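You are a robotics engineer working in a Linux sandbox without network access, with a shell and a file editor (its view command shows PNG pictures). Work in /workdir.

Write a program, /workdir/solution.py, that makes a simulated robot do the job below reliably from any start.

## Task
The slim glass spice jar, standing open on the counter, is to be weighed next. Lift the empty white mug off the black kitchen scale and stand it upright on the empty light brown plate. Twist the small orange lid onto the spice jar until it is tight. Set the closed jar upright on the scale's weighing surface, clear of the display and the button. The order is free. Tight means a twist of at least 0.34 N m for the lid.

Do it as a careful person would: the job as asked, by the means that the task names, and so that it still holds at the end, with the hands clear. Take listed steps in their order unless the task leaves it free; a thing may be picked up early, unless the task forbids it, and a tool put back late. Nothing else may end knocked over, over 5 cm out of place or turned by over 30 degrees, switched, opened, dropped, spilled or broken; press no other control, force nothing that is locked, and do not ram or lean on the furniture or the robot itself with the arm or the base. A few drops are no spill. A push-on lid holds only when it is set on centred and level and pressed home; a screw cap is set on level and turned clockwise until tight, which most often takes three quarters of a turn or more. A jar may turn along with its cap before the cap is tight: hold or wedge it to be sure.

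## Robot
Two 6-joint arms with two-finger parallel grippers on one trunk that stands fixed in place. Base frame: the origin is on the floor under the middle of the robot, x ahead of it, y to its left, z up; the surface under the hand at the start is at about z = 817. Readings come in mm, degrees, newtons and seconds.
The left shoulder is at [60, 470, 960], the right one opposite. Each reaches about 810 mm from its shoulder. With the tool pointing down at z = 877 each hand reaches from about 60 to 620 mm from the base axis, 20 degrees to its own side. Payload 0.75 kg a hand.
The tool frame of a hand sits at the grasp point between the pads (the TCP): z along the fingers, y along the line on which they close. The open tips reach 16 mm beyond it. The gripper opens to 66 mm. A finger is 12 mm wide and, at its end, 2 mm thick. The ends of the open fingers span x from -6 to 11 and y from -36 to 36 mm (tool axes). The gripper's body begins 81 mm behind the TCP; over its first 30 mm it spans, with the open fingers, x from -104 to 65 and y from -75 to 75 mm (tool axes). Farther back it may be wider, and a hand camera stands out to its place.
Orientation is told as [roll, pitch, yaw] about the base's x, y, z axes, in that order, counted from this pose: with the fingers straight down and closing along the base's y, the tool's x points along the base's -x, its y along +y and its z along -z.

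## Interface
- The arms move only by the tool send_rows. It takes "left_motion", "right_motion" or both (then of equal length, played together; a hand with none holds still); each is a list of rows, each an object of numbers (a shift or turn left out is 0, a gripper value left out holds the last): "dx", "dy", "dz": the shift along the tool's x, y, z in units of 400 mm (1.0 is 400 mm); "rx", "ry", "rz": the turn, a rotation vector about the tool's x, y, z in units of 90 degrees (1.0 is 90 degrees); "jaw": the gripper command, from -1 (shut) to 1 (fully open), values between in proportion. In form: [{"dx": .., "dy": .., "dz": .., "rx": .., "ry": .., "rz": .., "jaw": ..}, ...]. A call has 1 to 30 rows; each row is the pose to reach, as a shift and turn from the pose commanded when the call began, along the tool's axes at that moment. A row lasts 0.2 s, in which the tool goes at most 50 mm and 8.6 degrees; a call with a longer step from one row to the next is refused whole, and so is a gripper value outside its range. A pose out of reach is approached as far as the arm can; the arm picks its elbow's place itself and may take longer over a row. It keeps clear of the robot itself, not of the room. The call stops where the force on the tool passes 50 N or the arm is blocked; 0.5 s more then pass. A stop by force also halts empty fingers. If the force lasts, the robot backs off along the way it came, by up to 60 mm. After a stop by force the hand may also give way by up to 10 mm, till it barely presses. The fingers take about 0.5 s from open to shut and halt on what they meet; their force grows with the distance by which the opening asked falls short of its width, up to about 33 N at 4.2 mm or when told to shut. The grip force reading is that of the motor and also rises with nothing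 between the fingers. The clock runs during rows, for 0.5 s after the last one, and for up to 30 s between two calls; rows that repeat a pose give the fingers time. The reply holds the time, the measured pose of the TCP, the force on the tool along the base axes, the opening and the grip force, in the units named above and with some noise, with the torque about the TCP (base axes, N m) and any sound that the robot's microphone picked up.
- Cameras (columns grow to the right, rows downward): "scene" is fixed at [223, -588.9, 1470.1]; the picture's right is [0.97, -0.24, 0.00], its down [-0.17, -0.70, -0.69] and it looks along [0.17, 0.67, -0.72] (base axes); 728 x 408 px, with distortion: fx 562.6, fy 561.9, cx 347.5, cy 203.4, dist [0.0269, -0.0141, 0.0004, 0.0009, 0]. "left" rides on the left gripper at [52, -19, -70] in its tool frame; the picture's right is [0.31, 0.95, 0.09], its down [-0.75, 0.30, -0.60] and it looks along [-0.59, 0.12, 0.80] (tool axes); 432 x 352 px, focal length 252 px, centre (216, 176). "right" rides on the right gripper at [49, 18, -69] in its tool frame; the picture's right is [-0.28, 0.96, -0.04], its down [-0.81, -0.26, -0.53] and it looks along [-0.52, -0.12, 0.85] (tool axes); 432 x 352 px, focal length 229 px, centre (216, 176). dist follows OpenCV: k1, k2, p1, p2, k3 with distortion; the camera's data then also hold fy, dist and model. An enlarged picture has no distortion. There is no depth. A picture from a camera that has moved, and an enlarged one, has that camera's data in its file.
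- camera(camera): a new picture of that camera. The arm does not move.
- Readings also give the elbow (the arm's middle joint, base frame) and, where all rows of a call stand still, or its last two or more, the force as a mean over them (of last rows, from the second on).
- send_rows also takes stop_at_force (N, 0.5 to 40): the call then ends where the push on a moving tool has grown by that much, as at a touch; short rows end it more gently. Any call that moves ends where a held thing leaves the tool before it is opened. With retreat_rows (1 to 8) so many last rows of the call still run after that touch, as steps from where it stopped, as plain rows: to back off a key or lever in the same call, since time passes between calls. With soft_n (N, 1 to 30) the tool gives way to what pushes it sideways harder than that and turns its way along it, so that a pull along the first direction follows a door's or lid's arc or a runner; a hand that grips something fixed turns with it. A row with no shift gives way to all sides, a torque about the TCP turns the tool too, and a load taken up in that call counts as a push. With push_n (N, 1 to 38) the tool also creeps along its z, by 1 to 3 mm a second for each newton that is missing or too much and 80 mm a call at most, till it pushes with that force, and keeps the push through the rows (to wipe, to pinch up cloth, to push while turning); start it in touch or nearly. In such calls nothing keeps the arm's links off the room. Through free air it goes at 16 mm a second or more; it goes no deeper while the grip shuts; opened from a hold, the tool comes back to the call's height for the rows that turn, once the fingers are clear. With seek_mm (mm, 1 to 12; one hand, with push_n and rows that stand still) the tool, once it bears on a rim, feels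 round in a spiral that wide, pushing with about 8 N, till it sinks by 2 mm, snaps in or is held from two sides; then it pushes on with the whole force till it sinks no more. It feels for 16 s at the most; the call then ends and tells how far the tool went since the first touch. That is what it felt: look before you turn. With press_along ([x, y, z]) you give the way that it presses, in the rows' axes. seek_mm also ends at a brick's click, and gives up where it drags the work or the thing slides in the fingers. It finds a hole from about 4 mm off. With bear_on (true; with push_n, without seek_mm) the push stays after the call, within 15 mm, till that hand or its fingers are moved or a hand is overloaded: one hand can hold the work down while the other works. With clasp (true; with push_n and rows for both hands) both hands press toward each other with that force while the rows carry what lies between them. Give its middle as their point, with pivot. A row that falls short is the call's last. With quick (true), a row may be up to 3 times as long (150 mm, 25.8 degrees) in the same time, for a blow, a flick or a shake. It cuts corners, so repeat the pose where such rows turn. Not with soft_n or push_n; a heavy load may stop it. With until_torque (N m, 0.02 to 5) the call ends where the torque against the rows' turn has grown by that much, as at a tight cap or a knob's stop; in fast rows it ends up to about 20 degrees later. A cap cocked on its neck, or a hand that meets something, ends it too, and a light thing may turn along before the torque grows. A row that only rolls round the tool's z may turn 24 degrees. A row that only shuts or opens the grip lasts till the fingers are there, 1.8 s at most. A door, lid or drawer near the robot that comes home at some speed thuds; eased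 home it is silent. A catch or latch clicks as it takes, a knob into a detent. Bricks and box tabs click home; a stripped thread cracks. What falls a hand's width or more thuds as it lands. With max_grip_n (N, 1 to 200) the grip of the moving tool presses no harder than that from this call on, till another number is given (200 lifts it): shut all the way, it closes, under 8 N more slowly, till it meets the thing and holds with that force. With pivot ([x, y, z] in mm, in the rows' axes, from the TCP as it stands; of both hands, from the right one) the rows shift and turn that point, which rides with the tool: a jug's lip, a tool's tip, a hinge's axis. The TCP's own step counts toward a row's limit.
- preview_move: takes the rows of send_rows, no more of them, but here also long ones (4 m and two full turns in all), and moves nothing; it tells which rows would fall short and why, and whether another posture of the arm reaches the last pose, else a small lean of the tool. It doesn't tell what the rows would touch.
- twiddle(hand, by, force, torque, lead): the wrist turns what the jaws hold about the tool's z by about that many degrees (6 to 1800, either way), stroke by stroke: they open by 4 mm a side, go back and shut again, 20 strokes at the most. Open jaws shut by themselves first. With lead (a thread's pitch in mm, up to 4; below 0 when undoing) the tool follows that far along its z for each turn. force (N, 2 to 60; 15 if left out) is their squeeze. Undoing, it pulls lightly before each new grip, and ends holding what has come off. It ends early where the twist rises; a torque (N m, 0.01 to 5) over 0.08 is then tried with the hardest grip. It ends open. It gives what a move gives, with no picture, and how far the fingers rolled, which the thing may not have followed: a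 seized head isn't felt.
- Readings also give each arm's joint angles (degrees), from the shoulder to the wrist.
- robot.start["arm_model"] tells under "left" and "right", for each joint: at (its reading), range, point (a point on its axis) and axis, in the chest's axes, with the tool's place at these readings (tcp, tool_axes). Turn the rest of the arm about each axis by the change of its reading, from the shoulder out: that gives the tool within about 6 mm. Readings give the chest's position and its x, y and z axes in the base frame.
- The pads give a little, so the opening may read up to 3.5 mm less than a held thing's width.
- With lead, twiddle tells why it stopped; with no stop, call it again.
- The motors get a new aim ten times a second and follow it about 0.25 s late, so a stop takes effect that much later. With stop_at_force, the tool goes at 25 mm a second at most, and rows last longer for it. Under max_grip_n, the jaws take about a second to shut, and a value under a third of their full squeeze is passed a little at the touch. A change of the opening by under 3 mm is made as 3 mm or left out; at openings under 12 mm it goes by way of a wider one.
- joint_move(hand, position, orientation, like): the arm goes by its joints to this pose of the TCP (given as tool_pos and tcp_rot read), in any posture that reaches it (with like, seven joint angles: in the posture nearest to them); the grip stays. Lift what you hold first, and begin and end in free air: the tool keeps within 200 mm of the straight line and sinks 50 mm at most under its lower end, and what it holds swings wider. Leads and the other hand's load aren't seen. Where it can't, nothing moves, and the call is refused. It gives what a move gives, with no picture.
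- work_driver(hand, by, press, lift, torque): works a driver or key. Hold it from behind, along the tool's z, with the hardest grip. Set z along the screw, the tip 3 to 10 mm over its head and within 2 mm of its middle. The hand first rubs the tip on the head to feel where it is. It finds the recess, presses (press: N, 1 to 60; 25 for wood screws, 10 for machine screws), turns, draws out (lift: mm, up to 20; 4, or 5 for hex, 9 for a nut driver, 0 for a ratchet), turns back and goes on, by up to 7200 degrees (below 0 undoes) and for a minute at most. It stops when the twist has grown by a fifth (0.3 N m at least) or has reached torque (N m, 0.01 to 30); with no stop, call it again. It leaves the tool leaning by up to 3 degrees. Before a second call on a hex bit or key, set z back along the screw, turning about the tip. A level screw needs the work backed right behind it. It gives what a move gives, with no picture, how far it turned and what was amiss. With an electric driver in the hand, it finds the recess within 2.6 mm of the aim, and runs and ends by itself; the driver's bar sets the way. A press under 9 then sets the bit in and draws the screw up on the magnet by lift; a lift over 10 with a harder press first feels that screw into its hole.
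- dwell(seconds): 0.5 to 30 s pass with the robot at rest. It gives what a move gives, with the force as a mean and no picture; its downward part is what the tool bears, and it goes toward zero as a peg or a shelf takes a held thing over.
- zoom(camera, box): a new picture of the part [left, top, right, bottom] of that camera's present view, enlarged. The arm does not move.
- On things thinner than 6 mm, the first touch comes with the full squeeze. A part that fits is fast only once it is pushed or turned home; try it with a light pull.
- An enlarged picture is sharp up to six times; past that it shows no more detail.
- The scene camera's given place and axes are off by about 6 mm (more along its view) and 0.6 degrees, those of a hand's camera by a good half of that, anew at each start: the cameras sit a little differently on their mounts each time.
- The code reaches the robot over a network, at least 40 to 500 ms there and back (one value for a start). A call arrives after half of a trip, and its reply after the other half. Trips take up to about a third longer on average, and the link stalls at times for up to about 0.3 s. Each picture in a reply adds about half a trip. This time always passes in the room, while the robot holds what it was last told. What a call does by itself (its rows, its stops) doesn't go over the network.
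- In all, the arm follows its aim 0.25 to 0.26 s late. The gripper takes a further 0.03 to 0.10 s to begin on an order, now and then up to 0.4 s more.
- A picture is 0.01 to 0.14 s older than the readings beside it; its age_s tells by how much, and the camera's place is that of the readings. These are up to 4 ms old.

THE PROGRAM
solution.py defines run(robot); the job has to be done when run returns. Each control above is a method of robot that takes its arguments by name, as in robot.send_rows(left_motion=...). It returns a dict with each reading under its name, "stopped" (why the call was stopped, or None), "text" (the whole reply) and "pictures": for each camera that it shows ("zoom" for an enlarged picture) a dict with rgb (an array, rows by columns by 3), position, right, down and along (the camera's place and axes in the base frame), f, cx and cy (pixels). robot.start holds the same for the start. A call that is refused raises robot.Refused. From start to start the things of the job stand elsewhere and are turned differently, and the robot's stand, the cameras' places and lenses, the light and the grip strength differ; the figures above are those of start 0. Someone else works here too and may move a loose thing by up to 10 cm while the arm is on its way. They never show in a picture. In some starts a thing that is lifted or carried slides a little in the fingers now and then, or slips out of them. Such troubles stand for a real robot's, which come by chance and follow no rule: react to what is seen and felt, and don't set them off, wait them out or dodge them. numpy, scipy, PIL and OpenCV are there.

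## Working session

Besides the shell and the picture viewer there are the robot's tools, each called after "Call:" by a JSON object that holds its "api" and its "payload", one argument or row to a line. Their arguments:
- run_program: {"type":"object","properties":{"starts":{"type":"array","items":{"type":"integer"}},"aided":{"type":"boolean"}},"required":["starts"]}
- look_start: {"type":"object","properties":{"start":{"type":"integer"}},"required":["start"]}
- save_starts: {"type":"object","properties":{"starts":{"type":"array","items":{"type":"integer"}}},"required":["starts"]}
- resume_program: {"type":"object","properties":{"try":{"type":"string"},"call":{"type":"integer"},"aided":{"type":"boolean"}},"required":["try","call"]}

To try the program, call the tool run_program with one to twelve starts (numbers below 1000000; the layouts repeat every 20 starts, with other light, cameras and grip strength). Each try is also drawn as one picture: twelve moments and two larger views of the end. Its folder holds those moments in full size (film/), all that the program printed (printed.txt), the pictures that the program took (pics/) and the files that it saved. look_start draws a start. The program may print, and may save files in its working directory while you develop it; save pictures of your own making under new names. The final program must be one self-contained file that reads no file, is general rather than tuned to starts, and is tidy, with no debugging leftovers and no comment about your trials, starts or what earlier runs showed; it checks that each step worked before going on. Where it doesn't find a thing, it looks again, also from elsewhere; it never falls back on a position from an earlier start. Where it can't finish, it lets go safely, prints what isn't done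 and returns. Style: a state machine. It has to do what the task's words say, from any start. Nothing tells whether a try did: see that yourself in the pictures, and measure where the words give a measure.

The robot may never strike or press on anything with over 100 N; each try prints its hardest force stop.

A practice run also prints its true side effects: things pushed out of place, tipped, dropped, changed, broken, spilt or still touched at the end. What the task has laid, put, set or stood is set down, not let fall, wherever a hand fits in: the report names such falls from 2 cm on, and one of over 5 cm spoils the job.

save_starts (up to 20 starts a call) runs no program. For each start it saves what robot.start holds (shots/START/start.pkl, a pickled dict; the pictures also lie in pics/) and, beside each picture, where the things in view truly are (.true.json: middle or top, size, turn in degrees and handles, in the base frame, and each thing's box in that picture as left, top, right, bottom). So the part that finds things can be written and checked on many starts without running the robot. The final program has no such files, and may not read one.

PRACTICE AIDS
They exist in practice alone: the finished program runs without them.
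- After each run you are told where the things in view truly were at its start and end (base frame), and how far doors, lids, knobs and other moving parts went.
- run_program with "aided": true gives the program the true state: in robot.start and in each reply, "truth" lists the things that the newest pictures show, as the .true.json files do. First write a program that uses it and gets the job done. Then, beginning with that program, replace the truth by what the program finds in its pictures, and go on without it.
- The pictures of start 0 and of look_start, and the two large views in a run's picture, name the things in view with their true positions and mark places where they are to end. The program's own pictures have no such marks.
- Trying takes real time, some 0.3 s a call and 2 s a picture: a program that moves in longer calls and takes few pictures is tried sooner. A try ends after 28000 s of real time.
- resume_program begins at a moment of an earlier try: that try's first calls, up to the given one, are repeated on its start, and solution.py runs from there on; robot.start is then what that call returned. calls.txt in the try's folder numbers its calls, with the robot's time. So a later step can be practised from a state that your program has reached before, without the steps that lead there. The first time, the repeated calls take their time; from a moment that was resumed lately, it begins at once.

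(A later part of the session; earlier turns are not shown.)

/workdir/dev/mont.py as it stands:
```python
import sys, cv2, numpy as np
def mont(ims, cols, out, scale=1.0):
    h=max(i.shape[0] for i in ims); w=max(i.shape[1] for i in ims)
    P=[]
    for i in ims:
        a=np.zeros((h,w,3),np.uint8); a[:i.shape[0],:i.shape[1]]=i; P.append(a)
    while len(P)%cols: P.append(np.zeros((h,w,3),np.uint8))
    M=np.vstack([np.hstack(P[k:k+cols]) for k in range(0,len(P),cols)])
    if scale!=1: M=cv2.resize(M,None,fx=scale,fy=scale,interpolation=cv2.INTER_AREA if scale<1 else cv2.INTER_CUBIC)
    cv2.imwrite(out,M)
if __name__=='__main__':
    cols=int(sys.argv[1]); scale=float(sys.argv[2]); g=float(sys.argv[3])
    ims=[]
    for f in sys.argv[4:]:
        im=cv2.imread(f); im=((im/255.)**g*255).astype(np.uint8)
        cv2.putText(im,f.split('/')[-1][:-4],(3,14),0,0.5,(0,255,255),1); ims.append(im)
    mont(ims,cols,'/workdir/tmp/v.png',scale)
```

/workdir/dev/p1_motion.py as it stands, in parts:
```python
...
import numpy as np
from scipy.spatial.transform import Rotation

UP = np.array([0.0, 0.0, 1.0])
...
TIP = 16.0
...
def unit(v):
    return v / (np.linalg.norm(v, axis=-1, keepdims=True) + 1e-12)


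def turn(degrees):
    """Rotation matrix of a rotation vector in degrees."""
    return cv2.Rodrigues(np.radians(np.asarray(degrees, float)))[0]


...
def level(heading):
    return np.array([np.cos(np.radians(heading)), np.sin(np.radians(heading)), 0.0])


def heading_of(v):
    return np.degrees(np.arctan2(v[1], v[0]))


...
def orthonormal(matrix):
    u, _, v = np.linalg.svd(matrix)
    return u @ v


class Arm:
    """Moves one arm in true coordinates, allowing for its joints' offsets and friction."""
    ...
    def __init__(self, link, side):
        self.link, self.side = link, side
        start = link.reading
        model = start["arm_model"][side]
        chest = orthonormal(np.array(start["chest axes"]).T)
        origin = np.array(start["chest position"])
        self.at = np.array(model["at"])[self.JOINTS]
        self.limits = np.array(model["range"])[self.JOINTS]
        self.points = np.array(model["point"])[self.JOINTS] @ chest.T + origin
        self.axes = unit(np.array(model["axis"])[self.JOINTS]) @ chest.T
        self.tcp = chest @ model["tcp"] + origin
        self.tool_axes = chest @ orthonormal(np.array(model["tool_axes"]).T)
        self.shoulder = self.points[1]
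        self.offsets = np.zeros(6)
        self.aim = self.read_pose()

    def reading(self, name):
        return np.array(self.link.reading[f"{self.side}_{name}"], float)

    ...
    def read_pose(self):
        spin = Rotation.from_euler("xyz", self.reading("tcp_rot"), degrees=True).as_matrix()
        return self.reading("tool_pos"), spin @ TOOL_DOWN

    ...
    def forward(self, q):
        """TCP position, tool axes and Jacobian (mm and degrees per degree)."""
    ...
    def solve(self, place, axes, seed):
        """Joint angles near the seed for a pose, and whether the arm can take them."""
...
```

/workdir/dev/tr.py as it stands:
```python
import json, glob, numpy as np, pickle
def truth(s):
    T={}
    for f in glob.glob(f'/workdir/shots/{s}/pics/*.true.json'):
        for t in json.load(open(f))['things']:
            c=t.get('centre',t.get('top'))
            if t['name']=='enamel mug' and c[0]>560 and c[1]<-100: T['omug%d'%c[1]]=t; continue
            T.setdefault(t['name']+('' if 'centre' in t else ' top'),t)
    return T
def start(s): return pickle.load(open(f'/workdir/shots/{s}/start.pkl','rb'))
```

View /workdir/tmp/v.png

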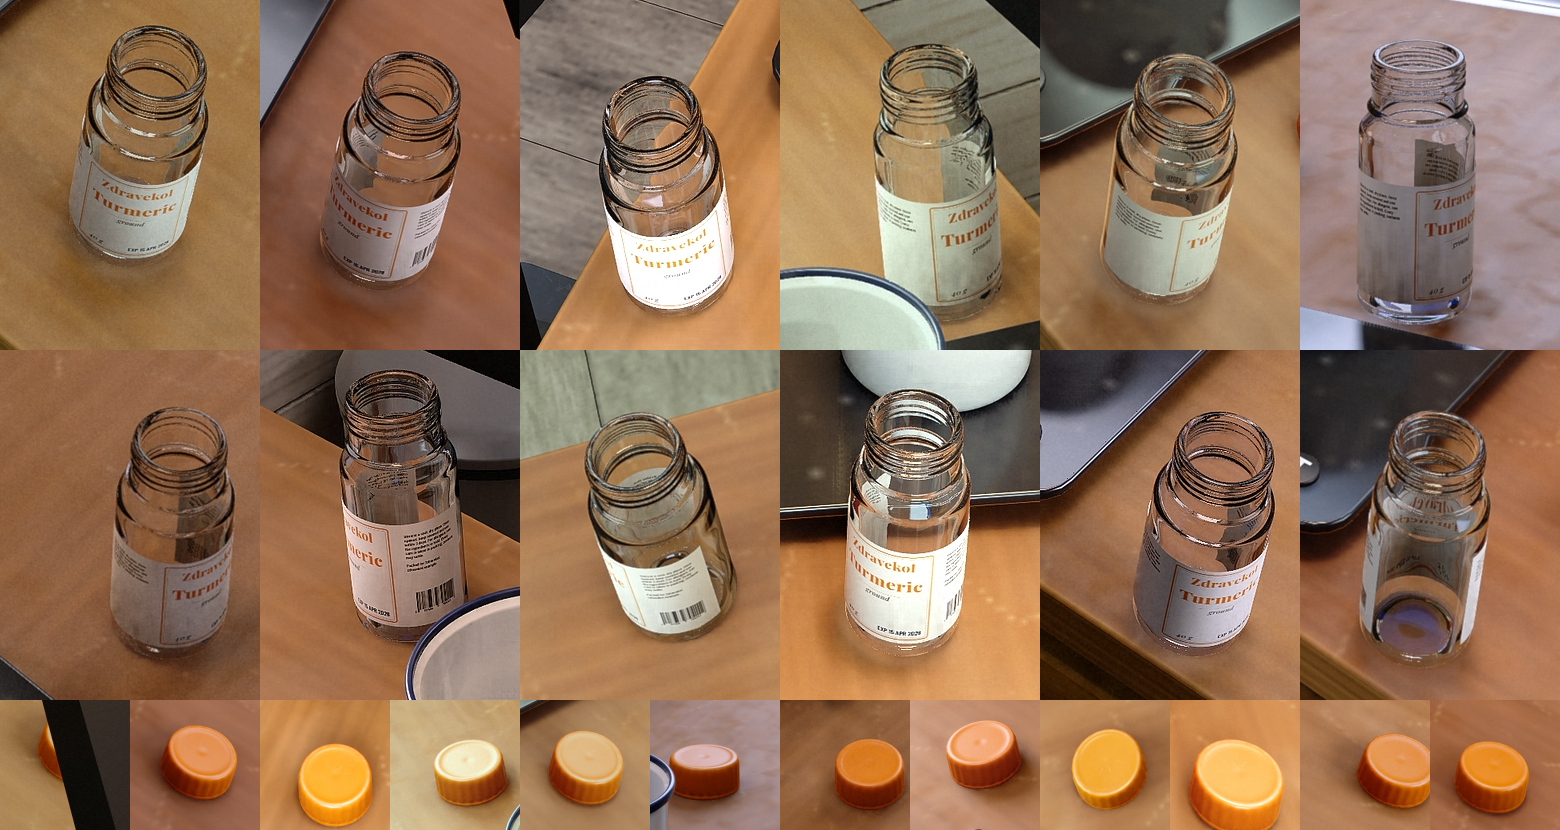

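```bash
cd /workdir/dev && cat > p2_vision.py <<'E'


def sample(image, pixels):
    """Bilinear samples of an image; zero outside it."""
    flat = np.clip(pixels.reshape(-1, 2), -9.0, 9999.0).astype(np.float32)
    rows = -(-len(flat) // 1024)
    values = cv2.remap(image, np.resize(flat, (rows, 1024, 2)), None, cv2.INTER_LINEAR)
    return values.reshape((-1,) + image.shape[2:])[:len(flat)].reshape(pixels.shape[:-1] + image.shape[2:])


class View:
    """One picture with its lens, its camera's place (eye, axes) and the part that nothing hides."""

    def __init__(self, picture):
        self.rgb = np.asarray(picture["rgb"], np.float32) / 255.0
        self.lab = cv2.cvtColor(self.rgb, cv2.COLOR_RGB2Lab)
        self.focal = np.array([picture["f"], picture.get("fy", picture["f"])])
        self.centre = np.array([picture["cx"], picture["cy"]]) - 0.5
        self.distortion = picture.get("dist")
        self.eye = np.array(picture["position"], float)
        self.axes = orthonormal(np.column_stack([picture["right"], picture["down"], picture["along"]]))
        self.free = np.zeros(self.rgb.shape[:2], np.float32)
        self.free[3:-3, 3:-3] = 1.0
        self.slopes = {}

    def project(self, points):
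        v = (points - self.eye) @ self.axes
        flat = np.clip(v[..., :2] / np.maximum(v[..., 2:], 1e-3), -1.6, 1.6)
        if self.distortion is not None:
            k1, k2, p1, p2, k3 = self.distortion
            x, y = flat[..., :1], flat[..., 1:]
            r2 = np.minimum(x * x + y * y, 1.0)
            flat = flat * (1 + r2 * (k1 + r2 * (k2 + r2 * k3)) + 2 * p1 * y + 2 * p2 * x) + r2 * [p2, p1]
        return self.centre + self.focal * flat

    def trace(self, points, tangents):
        """Pixels and unit normals of points on an outline."""
        pixels = self.project(points)
        return pixels, unit(self.project(points + tangents) - pixels)[..., ::-1] * [1, -1]

    def zoom_at(self, points):
        """Pixels per mm."""
        return self.focal[0] / np.maximum((points - self.eye) @ self.axes[:, 2], 20.0)

    def hide(self, points, margin=0):
        """Marks the hull of some points as hidden."""
        points = points[(points - self.eye) @ self.axes[:, 2] > 5.0]
        if len(points):
            hull = cv2.convexHull(self.project(points).round().astype(np.int32))
            cv2.fillConvexPoly(self.free, hull, 0.0)
            cv2.polylines(self.free, [hull], True, 0.0, 2 * margin + 1)

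    def slope(self, blur):
        """The colour gradients along columns and rows, scaled to the height of a step."""
        if blur not in self.slopes:
            soft = cv2.GaussianBlur(self.lab, (0, 0), blur)
            self.slopes[blur] = [cv2.Sobel(soft, -1, *order, scale=np.hypot(blur, 0.9) / 3.2) for order in ((1, 0), (0, 1))]
        return self.slopes[blur]

    def edge_field(self, blur):
        """Per pixel the edge's doubled direction, of length up to 1, and whether the pixel is free."""
        gx, gy = self.slope(blur)
        xx, yy, xy = (gx * gx).sum(2), (gy * gy).sum(2), (gx * gy).sum(2)
        weight = self.free / (xx + yy + EDGE_STEP ** 2)
        return np.dstack([(xx - yy) * weight, 2 * xy * weight, self.free])

    def edges(self, pixels, normals, reach, blur):
        """How far along each normal the best edge lies, and how clear it is (0 to 1)."""
        steps = np.linspace(-reach, reach, 25)
        line = pixels[:, None] + normals[:, None] * steps[:, None]
        gx, gy = (sample(g, line) for g in self.slope(blur))
        nx, ny = normals[:, None, :1], normals[:, None, 1:]
        across = np.linalg.norm(gx * nx + gy * ny, axis=2)
        along = np.linalg.norm(gx * ny - gy * nx, axis=2)[:, 1:-1]
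        left, mid, right = across[:, :-2], across[:, 1:-1], across[:, 2:]
        clear = np.clip((mid ** 2 - 3 * along ** 2) / (mid ** 2 + EDGE_STEP ** 2), 0, 1) * (mid > left) * (mid >= right)
        pick = np.arange(len(pixels)), (clear * mid ** 0.3 * np.exp(-(steps[1:-1] / reach) ** 2)).argmax(1)
        nudge = 0.5 * (right[pick] - left[pick]) / np.maximum(2 * mid[pick] - left[pick] - right[pick], 1e-6)
        return steps[1:-1][pick[1]] + np.clip(nudge, -0.5, 0.5) * (steps[1] - steps[0]), clear[pick]


EDGE_STEP = 4.0


class Round:
    """The outline of a turned body: arcs (radius, height, "near", "far" or "all") and walls (radius, from, to)."""

    def __init__(self, arcs, walls, step):
        rows = []
        for radius, height, part in arcs:
            for half in {"near": [0], "far": [1], "all": [2, 3]}[part]:
                count = int(np.pi * radius / step)
                rows += [(radius, height, half, t) for t in (np.arange(count) + 0.5) / count * 2 - 1]
        for radius, low, high in walls:
            rows += [(radius, z, 4, t) for z in np.linspace(low, high, int((high - low) / step) + 2) for t in (-1, 1)]
        self.r, self.z, self.kind, self.t = np.array(rows).T
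        self.radius, self.middle = self.r.max(), self.z.mean() * UP

    def outline(self, eyes):
        """Points, tangents and weights of the outline as seen from places in the body's axes."""
        away = np.linalg.norm(eyes[:, :2], axis=1)[:, None] + 1e-6
        edge = np.where((self.kind == 2) | (self.kind == 3), np.pi / 2, np.arccos(np.minimum(self.r / away, 1.0)))
        far, wall = self.kind % 2 == 1, self.kind == 4
        span = np.where(far, np.pi - edge, edge)
        angle = np.arctan2(eyes[:, 1:2], eyes[:, :1]) + np.pi * far + self.t * span
        cos, sin = np.cos(angle), np.sin(angle)
        points = np.stack([self.r * cos, self.r * sin, np.broadcast_to(self.z, cos.shape)], -1)
        tangents = np.stack([-sin * ~wall, cos * ~wall, np.broadcast_to(self.t * wall, cos.shape)], -1)
        weights = np.where(wall, np.sin(edge) * away / np.hypot(away, eyes[:, 2:] - self.z), span * 2 / np.pi)
        return points, tangents, weights


class Drawn:
    """An outline made of fixed lines."""

    def __init__(self, lines, step):
        points, tangents = [], []
        for line in lines:
            line = np.array(line, float)
            run = np.r_[0, np.cumsum(np.linalg.norm(np.diff(line, axis=0), axis=1))]
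            count = int(run[-1] / step) + 1
            at = (np.arange(count) + 0.5) / count * run[-1]
            here, ahead = (np.column_stack([np.interp(s, run, c) for c in line.T]) for s in (at, at + 0.01))
            points.append(here)
            tangents.append(unit(ahead - here))
        self.points, self.tangents = np.vstack(points), np.vstack(tangents)
        self.middle = self.points[:, 2].mean() * UP
        self.radius = np.linalg.norm(self.points - self.middle, axis=1).mean()

    def outline(self, eyes):
        return self.points[None], self.tangents[None], np.ones((len(eyes), len(self.points)))


class Sighting:
    """An outline fitted to the edges in a view. It may shift, and turn about its own axes by `play` degrees."""

    def __init__(self, view, shape, foot, axes, play=(0, 0, 0), rise=10.0, reach=4.0):
        self.view, self.shape, self.axes = view, shape, axes
        self.middle = foot + axes @ shape.middle
        zoom = view.zoom_at(self.middle)
        self.grain = max(0.6, 0.45 * zoom)
        prior = np.diag(1.0 / np.r_[50.0, 50.0, rise, np.maximum(play, 1e-3)] ** 2)
        moved = np.zeros(6)
        widest = max(3.0, reach * zoom)
        for width in np.r_[np.geomspace(widest, 3 * self.grain, 5), 3 * self.grain]:
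            self.measure(width)
            step = np.zeros(6)
            for _ in range(4):
                miss = self.gaps - self.jacobian @ step
                trust = self.weights * self.clear / (1 + (3 * miss / width) ** 2) ** 2 * (3 / width) ** 2 / 4
                self.information = self.jacobian.T @ (self.jacobian * trust[:, None])
                step = np.linalg.solve(self.information + prior, self.jacobian.T @ (trust * self.gaps) - prior @ moved)
            moved += step
            self.middle, self.axes = self.middle + step[:3], self.axes @ turn(step[3:])
        self.measure(3 * self.grain)
        self.hits = self.clear * np.exp(-0.5 * (self.gaps / self.grain) ** 2)
        self.quality = self.hits @ self.weights / (self.weights.sum() + 1e-6)

    @property
    def foot(self):
        return self.middle - self.axes @ self.shape.middle

    def measure(self, width):
        view = self.view
        points, tangents, weights = (a[0] for a in self.shape.outline(((view.eye - self.foot) @ self.axes)[None]))
        points = self.foot + points @ self.axes.T
        self.pixels, normals = view.trace(points, tangents @ self.axes.T)
        self.weights = weights * (sample(view.free, self.pixels) > 0.9)
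        self.shown = self.weights.sum() / weights.sum()
        self.gaps, self.clear = view.edges(self.pixels, normals, width, 0.6 if width < 5 else 1.2)
        motions = list(np.eye(3)) + [np.cross(np.radians(a), points - self.middle) for a in self.axes.T]
        self.jacobian = np.column_stack([((view.project(points + 0.1 * m) - self.pixels) * normals).sum(1) / 0.1
                                         for m in motions])
E
cat > dv.py <<'E'
import sys, pickle, glob
sys.path.insert(0,'/workdir/dev')
exec(open('/workdir/dev/p1_motion.py').read()+open('/workdir/dev/p2_vision.py').read())
from mont import mont
from tr import truth, start
np.set_printoptions(precision=1, suppress=True, linewidth=200)
STARTS=(20,21,22,23,24,25,26,28,29,32,34,35)
def log(s,run='013'): return pickle.load(open(f'/workdir/runs/{run}_start{s}/log.pkl','rb'))
def feet(T):
    o={}
    for n,k in (('plate','plate'),('scale','kitchen scale'),('mug','enamel mug'),('jar','spice jar'),('lid','lid')):
        if k in T:
            t=T[k]; o[n]=(np.r_[t['centre'][:2],t['foot_top_z'][0]]-(16*level(t['yaw']) if n=='mug' else 0), t['yaw']+90*(n=='scale'))
    return o
def alltruth(s):
    T=truth(s%20); T.update(truth(s%20+20)); return T
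def note(T,r):
    for t in r.get('truth') or []:
        if 'centre' in t and not(t['name']=='enamel mug' and t['centre'][0]>565 and t['centre'][1]<-125): T[t['name']]=t
def draw(v,S,k=1):
    im=cv2.resize((v.rgb[:,:,::-1]*255*(.6+.4*v.free[...,None])).astype(np.uint8),None,fx=k,fy=k,interpolation=cv2.INTER_CUBIC)
    for s in S:
        for p,h,w in zip(s.pixels,s.hits,s.weights):
            if w>0: cv2.circle(im,tuple(((p+.5)*k-.5).round().astype(int).tolist()),1,(0,255,0) if h>.5 else (255,0,255),-1)
    return im
E
cat > an7.py <<'E'
from dv import *
# rectified top view of the scale, and side-on rectification of jar / lid / mug from zooms
ims=[]
for s in (21,25,29,32):
    L=log(s); F=feet(alltruth(s)); Z=[View(r['pictures']['zoom']) for n,kw,r in L if n=='zoom']
    v=Z[2]; f,y=F['scale']; A=turn(y*UP)
    a=np.radians(np.arange(0,91,15)); C=np.vstack([np.c_[sx*90+20*np.cos(a+k*np.pi/2),sy*65+20*np.sin(a+k*np.pi/2),0*a+16] for k,(sx,sy) in enumerate([(1,1),(-1,1),(-1,-1),(1,-1)])])
    S=Sighting(v,Drawn([np.vstack([C,C[:1]])],8),f,A,(0,0,3),reach=20); S=Sighting(v,S.shape,S.foot,S.axes,(0,0,3),reach=8); print(S.foot-f,S.quality)
    X,Y=np.meshgrid(np.arange(-125,125,.667),np.arange(100,-100,-.667))
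    im=(sample(v.rgb,v.project(S.foot+np.stack([X,Y,0*X+18],-1)@S.axes.T))[:,:,::-1]**.7*255).astype(np.uint8).copy()
    for x in range(-120,121,20):
        for y in range(-80,81,20): cv2.circle(im,(int((x+125)*1.5),int((100-y)*1.5)),1,(0,0,255) if x*y else (0,255,0),-1)
    ims.append(im)
mont(ims,4,'../tmp/v.png')
E
python3 an7.py
```

```text
[ 17.5  11.8 -17.6] 0.564987558091127
[ 9.5 -6.1 -7.6] 0.5770031837371083
[-5.4  3.3 -5. ] 0.8373792558567239
[-3.9 -3.2  9.8] 0.5469713961502418
```

View /workdir/tmp/v.png

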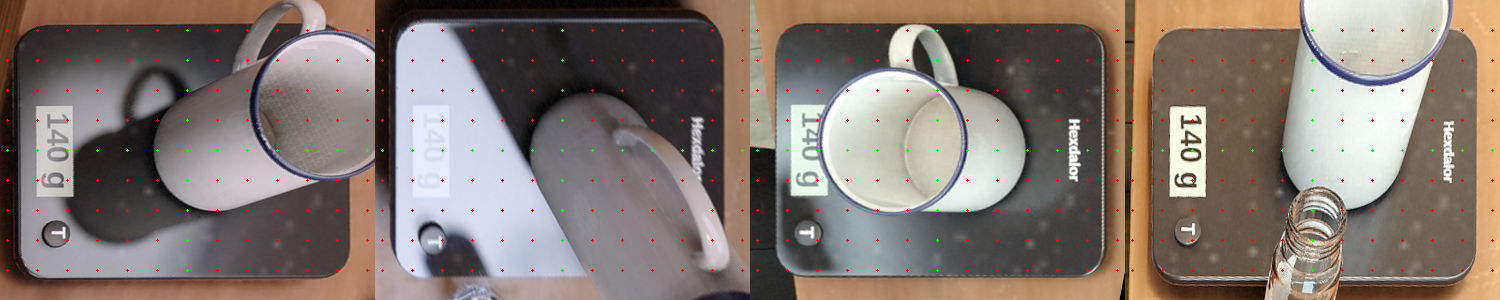

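```bash
cd /workdir/dev && cat > p3_world.py <<'E'


def rounded_box(length, width, corner, height):
    angles = np.radians([90 * k + a for k in range(4) for a in range(0, 91, 15)] + [0])
    signs = np.array([s for s in ((1, 1), (-1, 1), (-1, -1), (1, -1)) for _ in range(7)] + [(1, 1)])
    flat = signs * (np.array([length, width]) / 2 - corner) + corner * np.c_[np.cos(angles), np.sin(angles)]
    return np.c_[flat, np.full(len(flat), height)]


def cylinder(radius, heights):
    return np.array([radius * level(a) + z * UP for z in heights for a in range(0, 360, 20)])


def finger(side, width):
    """Corners of a finger in the tool's axes."""
    sections = ((TIP, -1, 11, 3), (-28, -19, 19, 22), (-50, -28, 28, 26), (-45, -60, -20, 90))
    return np.array([(x, side * (width / 2 + t), z) for z, *xs, thick in sections for x in xs for t in (0, thick)], float)


SCALE_TOP, PLATE_FLOOR = 18.0, 8.5
MUG_RADIUS, MUG_HEIGHT = 43.0, 80.0
JAR_RADIUS, JAR_HEIGHT = 21.5, 100.0
LID_RADIUS, LID_HEIGHT = 19.5, 18.0

SHAPES = {
    "mug": Round([(39.6, 78.3, "all"), (43.0, 78.3, "all"), (40.0, 1.5, "near")], [(41.0, 6, 72)], 7.0),
    "jar": Round([(17.0, 99.3, "far"), (14.3, 99.5, "near"), (21.6, 54, "near"), (21.6, 9, "near")],
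                 [(21.5, 8, 74)], 3.0),
    "lid": Round([(18.6, 17.4, "far"), (19.3, 0.3, "near")], [(19.3, 3, 15)], 2.5),
    "plate": Round([(94.0, 22.5, "all")], [], 8.0),
    "scale": Drawn([rounded_box(220, 170, 19, 16.5), rounded_box(24, 60, 0.1, 18) - [86, 0, 0]], 8.0),
}
GRID = {"mug": 5.0, "jar": 3.0, "lid": 3.0, "plate": 7.0, "scale": 8.0}
BULK = {"mug": cylinder(MUG_RADIUS + 2, (0, MUG_HEIGHT)), "jar": cylinder(JAR_RADIUS, (0, JAR_HEIGHT))}
GOOD = {"mug": 0.5, "jar": 0.5, "lid": 0.55, "plate": 0.55, "scale": 0.45}


def sweep(view, shape, feet, axes, step):
    """How well the outline suits the picture's edges at each of many places."""
    scores = np.zeros(len(feet))
    blurs = 2.0 ** np.clip(np.round(np.log2(0.45 * step * view.zoom_at(feet + axes @ shape.middle))), 0, 2)
    for blur in np.unique(blurs):
        chosen = np.flatnonzero(blurs == blur)
        for part in np.array_split(chosen, len(chosen) // 2000 + 1):
            points, tangents, weights = shape.outline((view.eye - feet[part]) @ axes)
            pixels, normals = view.trace(feet[part, None] + points @ axes.T, tangents @ axes.T)
            field = sample(view.edge_field(blur), pixels)
            nx, ny = normals[..., 0], normals[..., 1]
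            match = ((field[..., 0] * (nx * nx - ny * ny) + field[..., 1] * 2 * nx * ny) * weights).sum(1)
            scores[part] = match / ((field[..., 2] + 0.3) * weights).sum(1)
    return scores


def tint(view, points):
    """The median colour at some points, as shares of red, green and blue and a brightness; None if hidden."""
    pixels = view.project(points)
    colours = sample(view.rgb, pixels)[sample(view.free, pixels) > 0.9]
    if len(colours) < 3:
        return None
    colour = np.median(colours, axis=0) + 1e-3
    return np.r_[colour / colour.sum(), colour.max()]


def colour_suits(name, seen):
    """Whether the colours inside a fitted outline are those of the thing."""
    return True


class Spot:
    """Where a thing stood for a while."""

    def __init__(self, index, lift, yaw):
        self.index, self.lift, self.yaw = index, lift, yaw


class World:
    """Finds the things, and estimates their places together with the errors of the cameras and the joints."""

    def __init__(self, link, arms):
        self.link, self.arms = link, arms
        self.values, self.priors, self.spreads = np.zeros(0), np.zeros(0), np.zeros(0)
        self.covariance = np.zeros((0, 0))
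        self.height = self.unknown([820.0], [12.0])
        self.sizes = {name: self.unknown([1.0], [0.012]) for name in SHAPES}
        self.mounts = {"scene": self.unknown(np.zeros(6), [5, 5, 10, 0.5, 0.5, 0.5])}
        self.offsets, self.brackets = {}, {}
        self.scene = View(link.reading["pictures"]["scene"])
        for side, arm in arms.items():
            self.mounts[side] = self.unknown(np.zeros(6), [2.5, 2.5, 2.5, 0.3, 0.3, 0.3])
            self.offsets[side] = self.unknown(np.zeros(6), [1.5, 0.6, 0.6, 3.0, 1.5, 3.0])
            view, (place, axes) = View(link.reading["pictures"][side]), arm.read_pose()
            self.brackets[side] = (view.eye - place) @ axes, axes.T @ view.axes
        self.spots, self.records = {}, []

    def unknown(self, values, spreads):
        """Adds numbers to estimate, and gives their indices."""
        first = len(self.values)
        self.values, self.priors = np.r_[self.values, values], np.r_[self.priors, values]
        self.spreads = np.r_[self.spreads, spreads]
        self.covariance = block_diag(self.covariance, np.diag(np.square(spreads)))
        return np.arange(first, len(self.values))

    @property
    def counter(self):
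        return self.values[self.height][0]

    def size(self, name):
        return self.values[self.sizes[name]][0]

    def foot(self, name):
        spot = self.spots[name]
        return np.r_[self.values[spot.index], self.counter + spot.lift]

    def stance(self, camera, view):
        """What the readings tell of a picture: the camera, its place and the joints of its arm."""
        joints = None
        if camera in self.arms:
            arm, (offset, spin) = self.arms[camera], self.brackets[camera]
            tool = view.axes @ spin.T
            joints = arm.solve(view.eye - tool @ offset, tool, arm.joints())[0]
        return camera, view.eye, view.axes, joints

    def camera_pose(self, stance):
        """A camera's true place and axes, and those of what carries it."""
        camera, eye, axes, joints = stance
        carrier = (eye, self.scene.axes, None)
        if joints is not None:
            arm = self.arms[camera]
            read, carrier = arm.forward(joints), arm.forward(joints + self.values[self.offsets[camera]])
            spin = carrier[1] @ read[1].T
            eye, axes = carrier[0] + spin @ (eye - read[0]), spin @ axes
        mount = self.values[self.mounts[camera]]
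        return eye + carrier[1] @ mount[:3], turn(carrier[1] @ mount[3:]) @ axes, carrier

    def in_camera(self, camera, pose, point, on_tool=False):
        """A point in a camera's axes, and how that changes with the unknowns."""
        eye, axes, (place, frame, jacobian) = pose
        slopes = np.zeros((3, len(self.values)))
        slopes[:, self.mounts[camera]] = np.c_[frame, np.cross(np.radians(frame.T), point - eye).T]
        if jacobian is not None and not on_tool:
            slopes[:, self.offsets[camera]] = jacobian[:3] + np.cross(np.radians(jacobian[3:].T), point - place).T
        return (point - eye) @ axes, -axes.T @ slopes

    def mismatch(self, camera, pose, note):
        """How far a noted sighting is from the estimate, and how that changes with the unknowns."""
        name, spot, middle, seen, _ = note
        if spot is None:
            expected, slopes = self.in_camera(camera, pose, pose[2][0] + pose[2][1] @ middle, on_tool=True)
            return expected - seen, slopes
        point = np.r_[self.values[spot.index], self.counter + spot.lift] + middle * self.size(name)
        expected, slopes = self.in_camera(camera, pose, point)
        slopes[:, np.r_[spot.index, self.height]] = pose[1].T
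        slopes[:, self.sizes[name][0]] = middle @ pose[1] - seen
        return expected - seen * self.size(name), slopes

    def adjust(self):
        """Solves for the unknowns that best explain all sightings so far."""
        for _ in range(4):
            information = np.diag(self.spreads ** -2.0)
            pull = (self.priors - self.values) / self.spreads ** 2
            for stance, notes in self.records:
                pose = self.camera_pose(stance)
                for note in notes:
                    miss, slopes = self.mismatch(stance[0], pose, note)
                    weight = note[4] / np.sqrt(1 + miss @ note[4] @ miss / 6)
                    information += slopes.T @ weight @ slopes
                    pull -= slopes.T @ weight @ miss
            self.covariance = np.linalg.inv(information)
            self.values += self.covariance @ pull
        for side, arm in self.arms.items():
            arm.offsets = self.values[self.offsets[side]]

    @staticmethod
    def note(name, spot, seen, sway):
        """A sighting as a point in the camera's axes with its weight; `sway` is the camera's unsteadiness in degrees."""
        view = seen.view
        ray = (seen.middle - view.eye) @ view.axes
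        distance = np.linalg.norm(ray)
        blur = np.hypot(0.25, 0.25 / view.zoom_at(seen.middle))
        spread = view.axes.T @ np.linalg.inv(seen.information[:3, :3] + 1e-4 * np.eye(3)) @ view.axes
        spread += np.eye(3) * (0.4 ** 2 + blur ** 2 + np.radians(sway * distance) ** 2)
        spread += np.outer(ray, ray) * ((blur / seen.shape.radius) ** 2 + 0.003 ** 2) / seen.shown ** 2
        return name, spot, seen.shape.middle, ray, np.linalg.inv(spread)

    def doubt(self, view, point):
        """The covariance with which a view places a point."""
        slopes = view.axes @ self.in_camera(view.stance[0], self.camera_pose(view.stance), point)[1]
        slopes[2, self.height] = 1.0
        return slopes @ self.covariance @ slopes.T

    def picture(self, camera, box=None):
        """A new view, with its camera's place corrected and the robot's own parts masked."""
        if box is None:
            view = View(self.link.call("camera", camera=camera)["pictures"][camera])
        else:
            view = View(self.link.call("zoom", camera=camera, box=box)["pictures"]["zoom"])
        view.stance = self.stance(camera, view)
        view.eye, view.axes, view.carrier = self.camera_pose(view.stance)
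        self.records.append((view.stance, []))
        for side, arm in self.arms.items():
            place, axes = arm.pose()
            for way in (1, -1):
                view.hide(place + finger(way, arm.width) @ axes.T, 5 if side == camera else 1)
            if side != camera:
                for part in HAND_PARTS:
                    view.hide(place + part @ axes.T)
                chain = [place - 100 * axes[:, 2], place - 200 * axes[:, 2], arm.reading("elbow") + 30 * UP, arm.shoulder]
                for a, b in zip(chain, chain[1:]):
                    view.hide((np.linspace(a, b, 6)[:, None] + 32 * np.vstack([view.axes.T, -view.axes.T])).reshape(-1, 3))
        return view

    def lift_at(self, name, places):
        """How high over the counter a thing stands at some places."""
        lift = np.zeros(len(places))
        if name in ("plate", "scale"):
            return lift
        if "plate" in self.spots:
            lift[np.linalg.norm(places[:, :2] - self.foot("plate")[:2], axis=1) < 80] = PLATE_FLOOR
        if "scale" in self.spots:
            lift[self.off_scale(places) < 0] = SCALE_TOP
        elif name == "mug":
            lift[:] = SCALE_TOP
        return lift

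    def off_scale(self, places):
        """The distance of places from the scale's edge; below zero on the scale."""
        local = (places[..., :2] - self.foot("scale")[:2]) @ turn(self.spots["scale"].yaw * UP)[:2, :2]
        over = np.abs(local) - [110.0, 85.0]
        return np.linalg.norm(np.maximum(over, 0), axis=-1) + np.minimum(over.max(-1), 0)

    def search(self, view, name, around, radius, yaws):
        """The best sighting of a thing within a radius of a place, or None."""
        shape, step = SHAPES[name], GRID[name]
        ticks = np.arange(-int(radius / step), int(radius / step) + 1) * step
        places = np.stack(np.meshgrid(ticks, ticks), -1).reshape(-1, 2)
        places = places[np.linalg.norm(places, axis=1) <= radius] + around[:2]
        feet = np.c_[places, self.counter + self.lift_at(name, places)]
        rise = np.sqrt(self.doubt(view, around)[2, 2] + 9.0)
        layer = step * (view.eye[2] - self.counter) / shape.radius
        layers = int(2 * rise / layer + 0.5)
        feet = np.vstack([feet + k * layer * UP for k in range(-layers, layers + 1)])
        half = np.array(view.free.shape[::-1]) / 2
        margin = 0.3 * shape.radius * view.zoom_at(feet + shape.middle)[:, None]
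        feet = feet[np.all(np.abs(view.project(feet + shape.middle) - half) < half + np.minimum(margin, 40), axis=1)]
        if not len(feet):
            return None
        scores = np.array([sweep(view, shape, feet, turn(yaw * UP), step) for yaw in yaws])
        best, rays = scores.max(0), unit(feet + shape.middle - view.eye)
        found = []
        for _ in range(6):
            k = best.argmax()
            if best[k] < 0.15:
                break
            yaw = yaws[scores[:, k].argmax()]
            for flip in (0, 180) if name == "scale" else (0,):
                seen = Sighting(view, shape, feet[k], turn((yaw + flip) * UP), (0, 0, 10 * (name == "scale")), rise, 1.2 * step)
                if seen.shown > 0.45 and colour_suits(name, seen):
                    found.append(seen)
            best[np.linalg.norm(rays - rays[k], axis=1) * np.linalg.norm(feet[k] - view.eye) < 1.5 * step] = 0
        seen = max(found, key=lambda s: s.merit, default=None)
        self.last = found
        return seen if seen and seen.merit > GOOD[name] else None

    def sight(self, view, name, radius=0.0):
        """Looks for a thing where it is expected, then within a radius, and learns from what is seen."""
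        spot, seen = self.spots.get(name), None
        around = self.foot(name) if spot else np.r_[WORK_MIDDLE, self.counter]
        turns = name == "scale"
        if spot:
            near = 8.0 + 3.0 * np.sqrt(np.trace(self.doubt(view, around)))
            seen = self.search(view, name, around, min(near, 120.0), spot.yaw + np.array([-6, 0, 6] if turns else [0]))
        if radius and not seen:
            seen = self.search(view, name, around, radius, np.arange(0, 180, 6) if turns else [0])
        if not seen:
            return None
        camera = view.stance[0]
        sway = 0.02 if camera == "scene" else 0.2
        if spot:
            note = self.note(name, spot, seen, sway)
            miss, slopes = self.mismatch(camera, self.camera_pose(view.stance), note)
            if miss @ np.linalg.solve(slopes @ self.covariance @ slopes.T + np.linalg.inv(note[4]), miss) > 25:
                spot = None
        if not spot:
            lift = self.lift_at(name, seen.foot[None])[0]
            spot = self.spots[name] = Spot(self.unknown(seen.foot[:2], [200.0, 200.0]), lift, 0.0)
        self.records[-1][1].append(self.note(name, spot, seen, sway))
        local = (seen.middle - view.eye) @ view.axes, view.axes.T @ seen.axes
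        self.adjust()
        view.eye, view.axes, view.carrier = self.camera_pose(view.stance)
        seen.middle, seen.axes = view.eye + view.axes @ local[0], view.axes @ local[1]
        spot.yaw = heading_of(seen.axes[:, 0])
        return seen


def box_corners(xs, ys, zs):
    return np.array([(x, y, z) for x in xs for y in ys for z in zs], float)


WORK_MIDDLE = (440.0, 20.0)
HAND_PARTS = [box_corners((-25, 25), (-77, 77), (-70, -97)), box_corners((-115, 66), (-25, 25), (-80, -135))]
E
python3 - <<'E'
import re
p='/workdir/dev/p2_vision.py'; s=open(p).read()
s=s.replace('''        gx, gy = self.slope(blur)
        xx, yy, xy = (gx * gx).sum(2), (gy * gy).sum(2), (gx * gy).sum(2)
        weight = self.free / (xx + yy + EDGE_STEP ** 2)
        return np.dstack([(xx - yy) * weight, 2 * xy * weight, self.free])''','''        if blur not in self.fields:
            gx, gy = self.slope(blur)
            xx, yy, xy = (gx * gx).sum(2), (gy * gy).sum(2), (gx * gy).sum(2)
            weight = self.free / (xx + yy + EDGE_STEP ** 2)
            self.fields[blur] = np.dstack([(xx - yy) * weight, 2 * xy * weight, self.free])
        return self.fields[blur]''')
s=s.replace("        self.slopes = {}\n","        self.slopes, self.fields = {}, {}\n")
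s=s.replace("2 * margin + 1)\n","2 * margin + 1)\n            self.fields.clear()\n")
s=s.replace("        self.quality = self.hits @ self.weights / (self.weights.sum() + 1e-6)\n","        self.quality = self.hits @ self.weights / (self.weights.sum() + 1e-6)\n        self.merit = self.quality * self.shown ** 0.3\n")
open(p,'w').write(s)
p='/workdir/dev/p1_motion.py'; s=open(p).read()
s=s.replace("from scipy.spatial","from scipy.linalg import block_diag\nfrom scipy.spatial"); open(p,'w').write(s)
p='/workdir/dev/dv.py'; s=open(p).read()
s=s.replace("p2_vision.py').read())","p2_vision.py').read()+open('/workdir/dev/p3_world.py').read())")
s+='''
class Replay:
    def __init__(s,L): s.L=L; s.reading=L[0][2]; s.next=None
    def call(s,name,**kw): return s.next
    def shots(s):
        s.next=s.L[0][2]; yield 0,'scene',None
        for i,(n,kw,r) in enumerate(s.L):
            if 'left_tool_pos' in r: s.reading=r
            if n in('camera','zoom'): s.next=r; yield i,kw['camera'],kw.get('box')
'''
open(p,'w').write(s)
E
cat > an8.py <<'E'
from dv import *
import time
from multiprocessing import Pool
cv2.setNumThreads(1)
def one(s):
    t0=time.time(); R=Replay(log(s)); arms={k:Arm(R,k) for k in('left','right')}; W=World(R,arms); T=alltruth(s); rows=[]; ims=[]
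    for i,cam,box in R.shots():
        note(T,R.next); F=feet(T); v=W.picture(cam,box); S=[]
        for n in SHAPES:
            W.last=[]; old=W.spots.get(n); seen=W.sight(v,n,0 if old or box else 450)
            ex=Sighting(v,SHAPES[n],F[n][0],turn(F[n][1]*UP),reach=.1)
            if seen: S.append(seen)
            def off(c): return np.linalg.norm(np.cross(unit(c.middle-v.eye),F[n][0]+c.shape.middle-v.eye))
            rows.append(dict(s=s,i=i,cam=cam+('Z' if box else ''),n=n,exp=ex.shown,seen=seen and (seen.merit,off(seen),seen.foot-F[n][0]),new=old is not None and W.spots.get(n) is not old,
                 c=[(c.merit,off(c)) for c in W.last], e=seen and (seen.gaps/v.zoom_at(seen.middle),seen.hits,seen.weights,seen.clear,v.zoom_at(seen.middle))))
        cv2.imwrite(f'../tmp/d/{s}_{i:02d}.png',draw(v,S))
    msg=f'{s} {time.time()-t0:.0f}s z {W.counter-F["lid"][0][2]:.1f} '+' '.join(str((W.foot(n)-F[n][0])[:2]) if n in W.spots else '-' for n in SHAPES)+str(np.array([100*W.size(n)-100 for n in SHAPES]))
    res=[(st[0],nt[0],W.mismatch(st[0],W.camera_pose(st),nt)[0],nt[3],nt[4]) for st,N in W.records for nt in N]
    return rows,msg,res
if __name__=='__main__':
    O=Pool(2).map(one,STARTS); pickle.dump(O,open('../tmp/an8.pkl','wb'))
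    for o in O: print(o[1])
    rows=sum([o[0] for o in O],[])
    for n in SHAPES:
        r=[x for x in rows if x['n']==n]; g=[x for x in r if x['seen'] and x['seen'][1]<22]
        print(n,'found',len(g),'merit pct',(100*np.percentile([x['seen'][0] for x in g],[5,25,50,90])).round(),'false',[(x['s'],x['i'],round(x['seen'][0],2)) for x in r if x['seen'] and x['seen'][1]>=22],'new',[(x['s'],x['i']) for x in r if x['new']],
          'missed',' '.join('%d_%02d:%.0f'%(x['s'],x['i'],100*max([c[0] for c in x['c']]+[0])) for x in r if not x['seen'] and x['exp']>.7), 'topfalse',(100*np.sort([c[0] for x in r for c in x['c'] if c[1]>45])[-4:]).round())
E
mkdir -p ../tmp/d; export OMP_NUM_THREADS=1; time python3 an8.py
```

```text
20 18s z 0.5 [2.8 2.1] [2.8 1.1] [4.2 1.7] [0.5 0.9] [2.8 2.5][ 0.1 -0.4 -0.3  0.9 -0.4]
21 27s z 2.4 [-1.7  4.2] [-2.4  3.3] [-2.   3.9] [-2.5  1.5] [-1.   3.2][ 0.5 -0.  -0.2  0.6 -0.5]
22 14s z -8.6 [-5.1  2.1] [-4.1  1.5] [-4.1  2.4] [-4.9  0.9] [-4.3  2. ][-0.1  0.2  0.1  0.5 -0.2]
23 31s z -1.8 [-0.1 -0.4] [ 0.  -1.6] [-0.1 -2.4] [ 0.9 -1.8] [-1.4 -2.9][ 0.2  0.3 -0.   0.7 -0.4]
24 13s z -0.9 [-0.   3.1] [0.9 1.2] [0.9 2.6] [-2.7  3. ] [0.1 3.4][ 0.5 -0.2 -0.   0.9 -0.2]
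25 20s z -0.6 [ 172.2 -248.1] [479.9 228.2] [  8.9 -19.7] [ 3.4 -3.7] [ 6.2 -9.6][-1.7  0.7  0.3  1.1  0.4]
26 32s z 2.5 [ 204.6 -231.3] - [ 10.5 -10.6] [ 9.  -5.4] [10.3 -9. ][-2.5  0.   0.3  1.1  0.1]
28 15s z -2.1 [ 192.9 -287.9] [  3.8 -13.5] [  6.  -11.8] [  6.  -10.5] [  5.4 -12.4][-1.1 -0.7  0.3  0.6  0.1]
29 12s z -2.2 [63.1 14.1] [2.6 0.6] [2.5 2. ] [-2.8  1.6] [0.4 1.4][-0.3  0.1  0.2  1.1 -0.1]
32 24s z -1.7 [1.6 5.9] [2.8 4. ] [2.9 5.4] [0.4 3.2] [1.2 5. ][ 0.6 -0.1 -0.   0.1 -0.2]
34 14s z 0.3 [-0.1 -0.9] [-0.9  0.3] [-2.5 -1. ] [ 0.7 -0.9] [ 0.6 -0.4][-0.5 -0.5 -0.4  0.6 -0.6]
35 22s z -2.1 [72.1 13.3] [1.1 2.6] [2.3 2.2] [2.8 1.7] [4.7 2.7][ 0.5  0.3  0.1  0.4 -0.4]
mug found 59 merit pct [53. 56. 59. 65.] false [(25, 0, np.float64(0.63)), (25, 11, np.float64(0.57)), (26, 0, np.float64(0.6)), (26, 11, np.float64(0.57)), (26, 17, np.float64(0.64)), (26, 19, np.float64(0.56)), (26, 21, np.float64(0.54)), (26, 32, np.float64(0.55)), (28, 0, np.float64(0.57)), (28, 9, np.float64(0.56)), (28, 11, np.float64(0.61)), (28, 17, np.float64(0.57)), (28, 32, np.float64(0.58))] new [(28, 17)] missed 20_17:50 20_19:45 21_19:45 23_11:49 23_17:48 23_19:46 23_21:49 24_17:48 24_19:46 24_21:49 25_03:0 25_05:0 25_07:36 25_15:41 25_17:44 25_25:14 25_32:0 26_07:0 26_15:38 26_25:41 28_03:0 28_05:0 28_07:34 28_15:0 29_17:49 29_32:20 32_11:47 32_17:41 32_19:44 34_05:33 34_17:47 35_17:44 35_25:0 topfalse [60. 61. 63. 64.]
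jar found 34 merit pct [50. 52. 55. 64.] false [(25, 5, np.float64(0.54))] new [] missed 20_05:43 20_07:46 20_15:40 20_21:45 20_27:47 21_00:49 21_01:0 21_03:0 21_05:38 21_07:36 21_15:30 21_25:47 21_27:45 21_29:45 21_31:48 22_05:33 22_15:43 22_29:46 22_31:46 23_00:30 23_01:0 23_05:36 23_27:41 23_29:44 23_32:33 24_03:47 24_05:43 24_21:45 24_31:46 24_32:47 25_00:34 25_01:0 25_03:0 25_07:0 25_15:0 25_27:0 25_29:0 25_31:0 25_32:0 26_00:47 26_01:0 26_03:0 26_05:47 26_21:45 26_29:41 26_31:43 26_32:48 28_05:38 28_15:34 28_21:34 28_29:49 28_31:50 28_32:50 29_05:47 29_07:49 29_15:26 29_29:48 29_31:48 29_32:47 32_00:47 32_01:0 32_03:0 32_05:48 32_07:47 32_15:27 34_09:48 34_27:35 34_29:47 35_00:45 35_01:0 35_03:0 35_05:50 35_15:38 35_21:42 35_32:41 topfalse [40. 41. 45. 54.]
lid found 132 merit pct [61. 73. 81. 90.] false [] new [(28, 9)] missed 20_15:52 20_21:42 21_15:54 21_21:27 22_15:21 23_15:33 23_21:37 24_15:24 25_03:51 25_09:45 25_21:46 28_11:37 28_15:33 28_17:19 28_19:19 28_21:21 29_11:36 29_17:40 32_17:39 32_19:53 34_15:37 35_15:32 35_21:31 topfalse [48. 48. 50. 53.]
plate found 80 merit pct [59. 67. 74. 85.] false [] new [] missed 25_07:47 25_32:51 28_05:53 topfalse [22. 22. 22. 33.]
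scale found 82 merit pct [47. 53. 61. 71.] false [(28, 15, np.float64(0.55))] new [(28, 15)] missed 21_15:41 22_11:44 23_05:44 24_11:42 25_07:45 25_25:25 28_05:36 28_25:37 32_11:35 34_05:37 35_03:43 topfalse [37. 38. 38. 42.]
real	2m8.935s
user	3m48.761s
sys	0m10.207s
```

```bash
cd /workdir/dev && cat > an9.py <<'E'
from dv import *
from multiprocessing import Pool
cv2.setNumThreads(1)
# calibrated views: landmarks pinned to the truth
def one(s):
    for k in GOOD: GOOD[k]=.4
    R=Replay(log(s)); arms={k:Arm(R,k) for k in('left','right')}; W=World(R,arms); T=alltruth(s); F=feet(T); V=[]
    W.values[0]=W.priors[0]=F['lid'][0][2]; W.spreads[0]=.4
    for n in SHAPES: W.spots[n]=Spot(W.unknown(F[n][0][:2],[.5,.5]),18.*(n=='mug'),F[n][1])
    keep=dict(W.spots)
    for i,cam,box in R.shots():
        note(T,R.next); v=W.picture(cam,box); free=v.free>0; V.append((i,cam,R.next['pictures']['zoom' if box else cam],v.stance,free,feet(T)))
        for n in ('plate','scale','lid','mug','jar'):
            W.sight(v,n); W.spots=dict(keep)
    print(s,W.values[W.offsets['left']],W.values[W.offsets['right']],W.values[W.mounts['left']][:3],W.values[W.mounts['right']][:3],W.values[W.mounts['scene']])
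    return [(s,i,cam,p,W.camera_pose(st)[:2],free,F) for i,cam,p,st,free,F in V]
if __name__=='__main__': pickle.dump(sum(Pool(2).map(one,STARTS),[]),open('../tmp/cal.pkl','wb'))
E
cat >> dv.py <<'E'
def calviews():
    for s,i,cam,p,pose,free,F in pickle.load(open('/workdir/tmp/cal.pkl','rb')):
        v=View(p); v.eye,v.axes=pose; v.free=free.astype(np.float32); v.tag=f'{s}_{i}{cam[0]}'; v.s,v.i,v.cam=s,i,cam; yield v,F
def crop(v,point,half,px=200,S=()):
    c=v.project(point); h=half*v.zoom_at(point); k=px/2/h
    A=np.array([[k,0,px/2-k*c[0]],[0,k,px/2-k*c[1]]]); im=cv2.warpAffine((v.rgb[:,:,::-1]*255).astype(np.uint8),A,(px,px),flags=cv2.INTER_CUBIC)
    for s in S:
        for p,hh,w in zip(s.pixels,s.hits,s.weights):
            if w>0: cv2.circle(im,tuple((A@np.r_[p,1]).round().astype(int).tolist()),1,(0,255,0) if hh>.5 else (255,0,255),-1)
    cv2.putText(im,getattr(v,'tag',''),(2,12),0,.4,(0,255,255),1); return im
E
export OMP_NUM_THREADS=1; time python3 an9.py; python3 -c "
from dv import *
ims=[[],[],[],[]]
for v,F in calviews():
    if v.s in (20,21,23,24,28,35):
        for k,(i,n,h) in enumerate(((31,'jar',55),(21,'jar',62),(5,'jar',62),(17,'mug',75))):
            if v.i==i: S=Sighting(v,SHAPES[n],F[n][0],np.eye(3),rise=1,reach=2); ims[k].append(crop(v,S.middle,h,260,[S]))
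mont(sum(ims,[]),6,'../tmp/v.png')"
```

```text
20 [-0.8 -0.1  0.3  2.  -0.1 -1. ] [ 0.7 -0.4  0.2 -1.  -1.1  5. ] [-0.2 -0.7  3.7] [ 0.9  4.6 -0.8] [ 0.4  2.5 -1.5 -0.6 -0.2  0.2]
21 [ 0.4  0.3 -0.5 -0.4 -0.2 -0.5] [-0.7  0.2  0.1  1.4  0.3  0.7] [-5.3 -2.   6. ] [-2.9  1.2 -0.1] [  1.5   1.  -18.7   0.1  -0.3   0.4]
24 [-0.6  0.3 -0.4  1.1  1.5  0.9] [ 0.1 -0.3  0.2  1.1 -1.2  2.9] [-3.4  1.3 -0.2] [ 1.7  2.1 -1.4] [-0.5  1.6  6.4 -0.   0.2  0. ]
25 [ 0.9  0.5 -0.4 -2.  -0.2  0.4] [ 1.4 -0.   0.1 -2.1 -1.1  0.8] [ 0.3 -0.4 -2.3] [-2.4  1.9 -0. ] [-0.1  1.8  5.3  0.2  0.4  1.1]
29 [-1.   0.4 -0.5  1.8  2.   1. ] [ 0.8  0.4 -0.2 -1.2 -0.9 -0.1] [-3.5  1.   0.1] [-0.7  2.5  1.1] [-3.8 -2.5 -4.4 -0.2  0.1 -0.2]
32 [ 0.5  0.6 -0.  -2.3  0.4  0.2] [ 0.4 -0.1 -0.3  0.3 -0.9  0.2] [-2.4 -0.7  1.1] [-1.   4.9 -1. ] [ 2.3  1.9 -1.7 -0.1 -0.1 -0.3]
22 [ 0.6  0.1 -0.5 -1.8  1.6  0.9] [-1.9 -0.4 -0.2  3.8  1.5 -3.5] [ 1.3  0.1 -6.8] [ 1.5  1.7 -1.5] [-1.4  0.4 -9.   0.6 -0.3 -0.2]
23 [ 0.3  0.2 -0.   0.2 -0.8  3.4] [ 1.1 -0.2 -0.3 -3.   0.4 -1.7] [-0.2  1.   0.1] [-1.3 -0.1 -1. ] [ 0.5 -1.2  9.4  0.1 -0.5 -0.1]
26 [ 0.4 -0.4  0.2  0.2 -1.7  2.6] [ 0.3 -0.  -0.2 -0.7  0.8  1.8] [ 3.9 -1.6 -1.9] [ 0.4 -1.6 -0.1] [-3.8  0.9 -1.3  0.2 -0.4  1.1]
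28 [ 0.1  0.1 -0.4  0.3  0.2 -4.6] [ 1.6  0.5 -0.3 -4.  -0.1  3.1] [ 3.1 -1.  -3.4] [-3.8  1.4  0.9] [ 3.2 -2.  -6.4 -0.7 -0.4  0.2]
34 [ 0.   0.1  0.1  0.7 -1.  -1.1] [-2.9  0.2 -0.   6.4  1.4 -3.3] [ 1.3 -2.8  0.2] [-0.1 -2.9 -0.4] [-5.1 -0.8  2.1  0.1 -0.4  0.4]
35 [ 1.  -0.1 -0.  -1.8 -1.1  0.1] [-0.5 -0.2  0.2  1.4 -0.4  1.5] [-1.6 -2.2  0. ] [ 0.3  0.6 -0. ] [  3.4  -0.5 -17.3   0.4  -0.3  -0.3]
real	0m24.181s
user	0m45.332s
sys	0m0.820s
```

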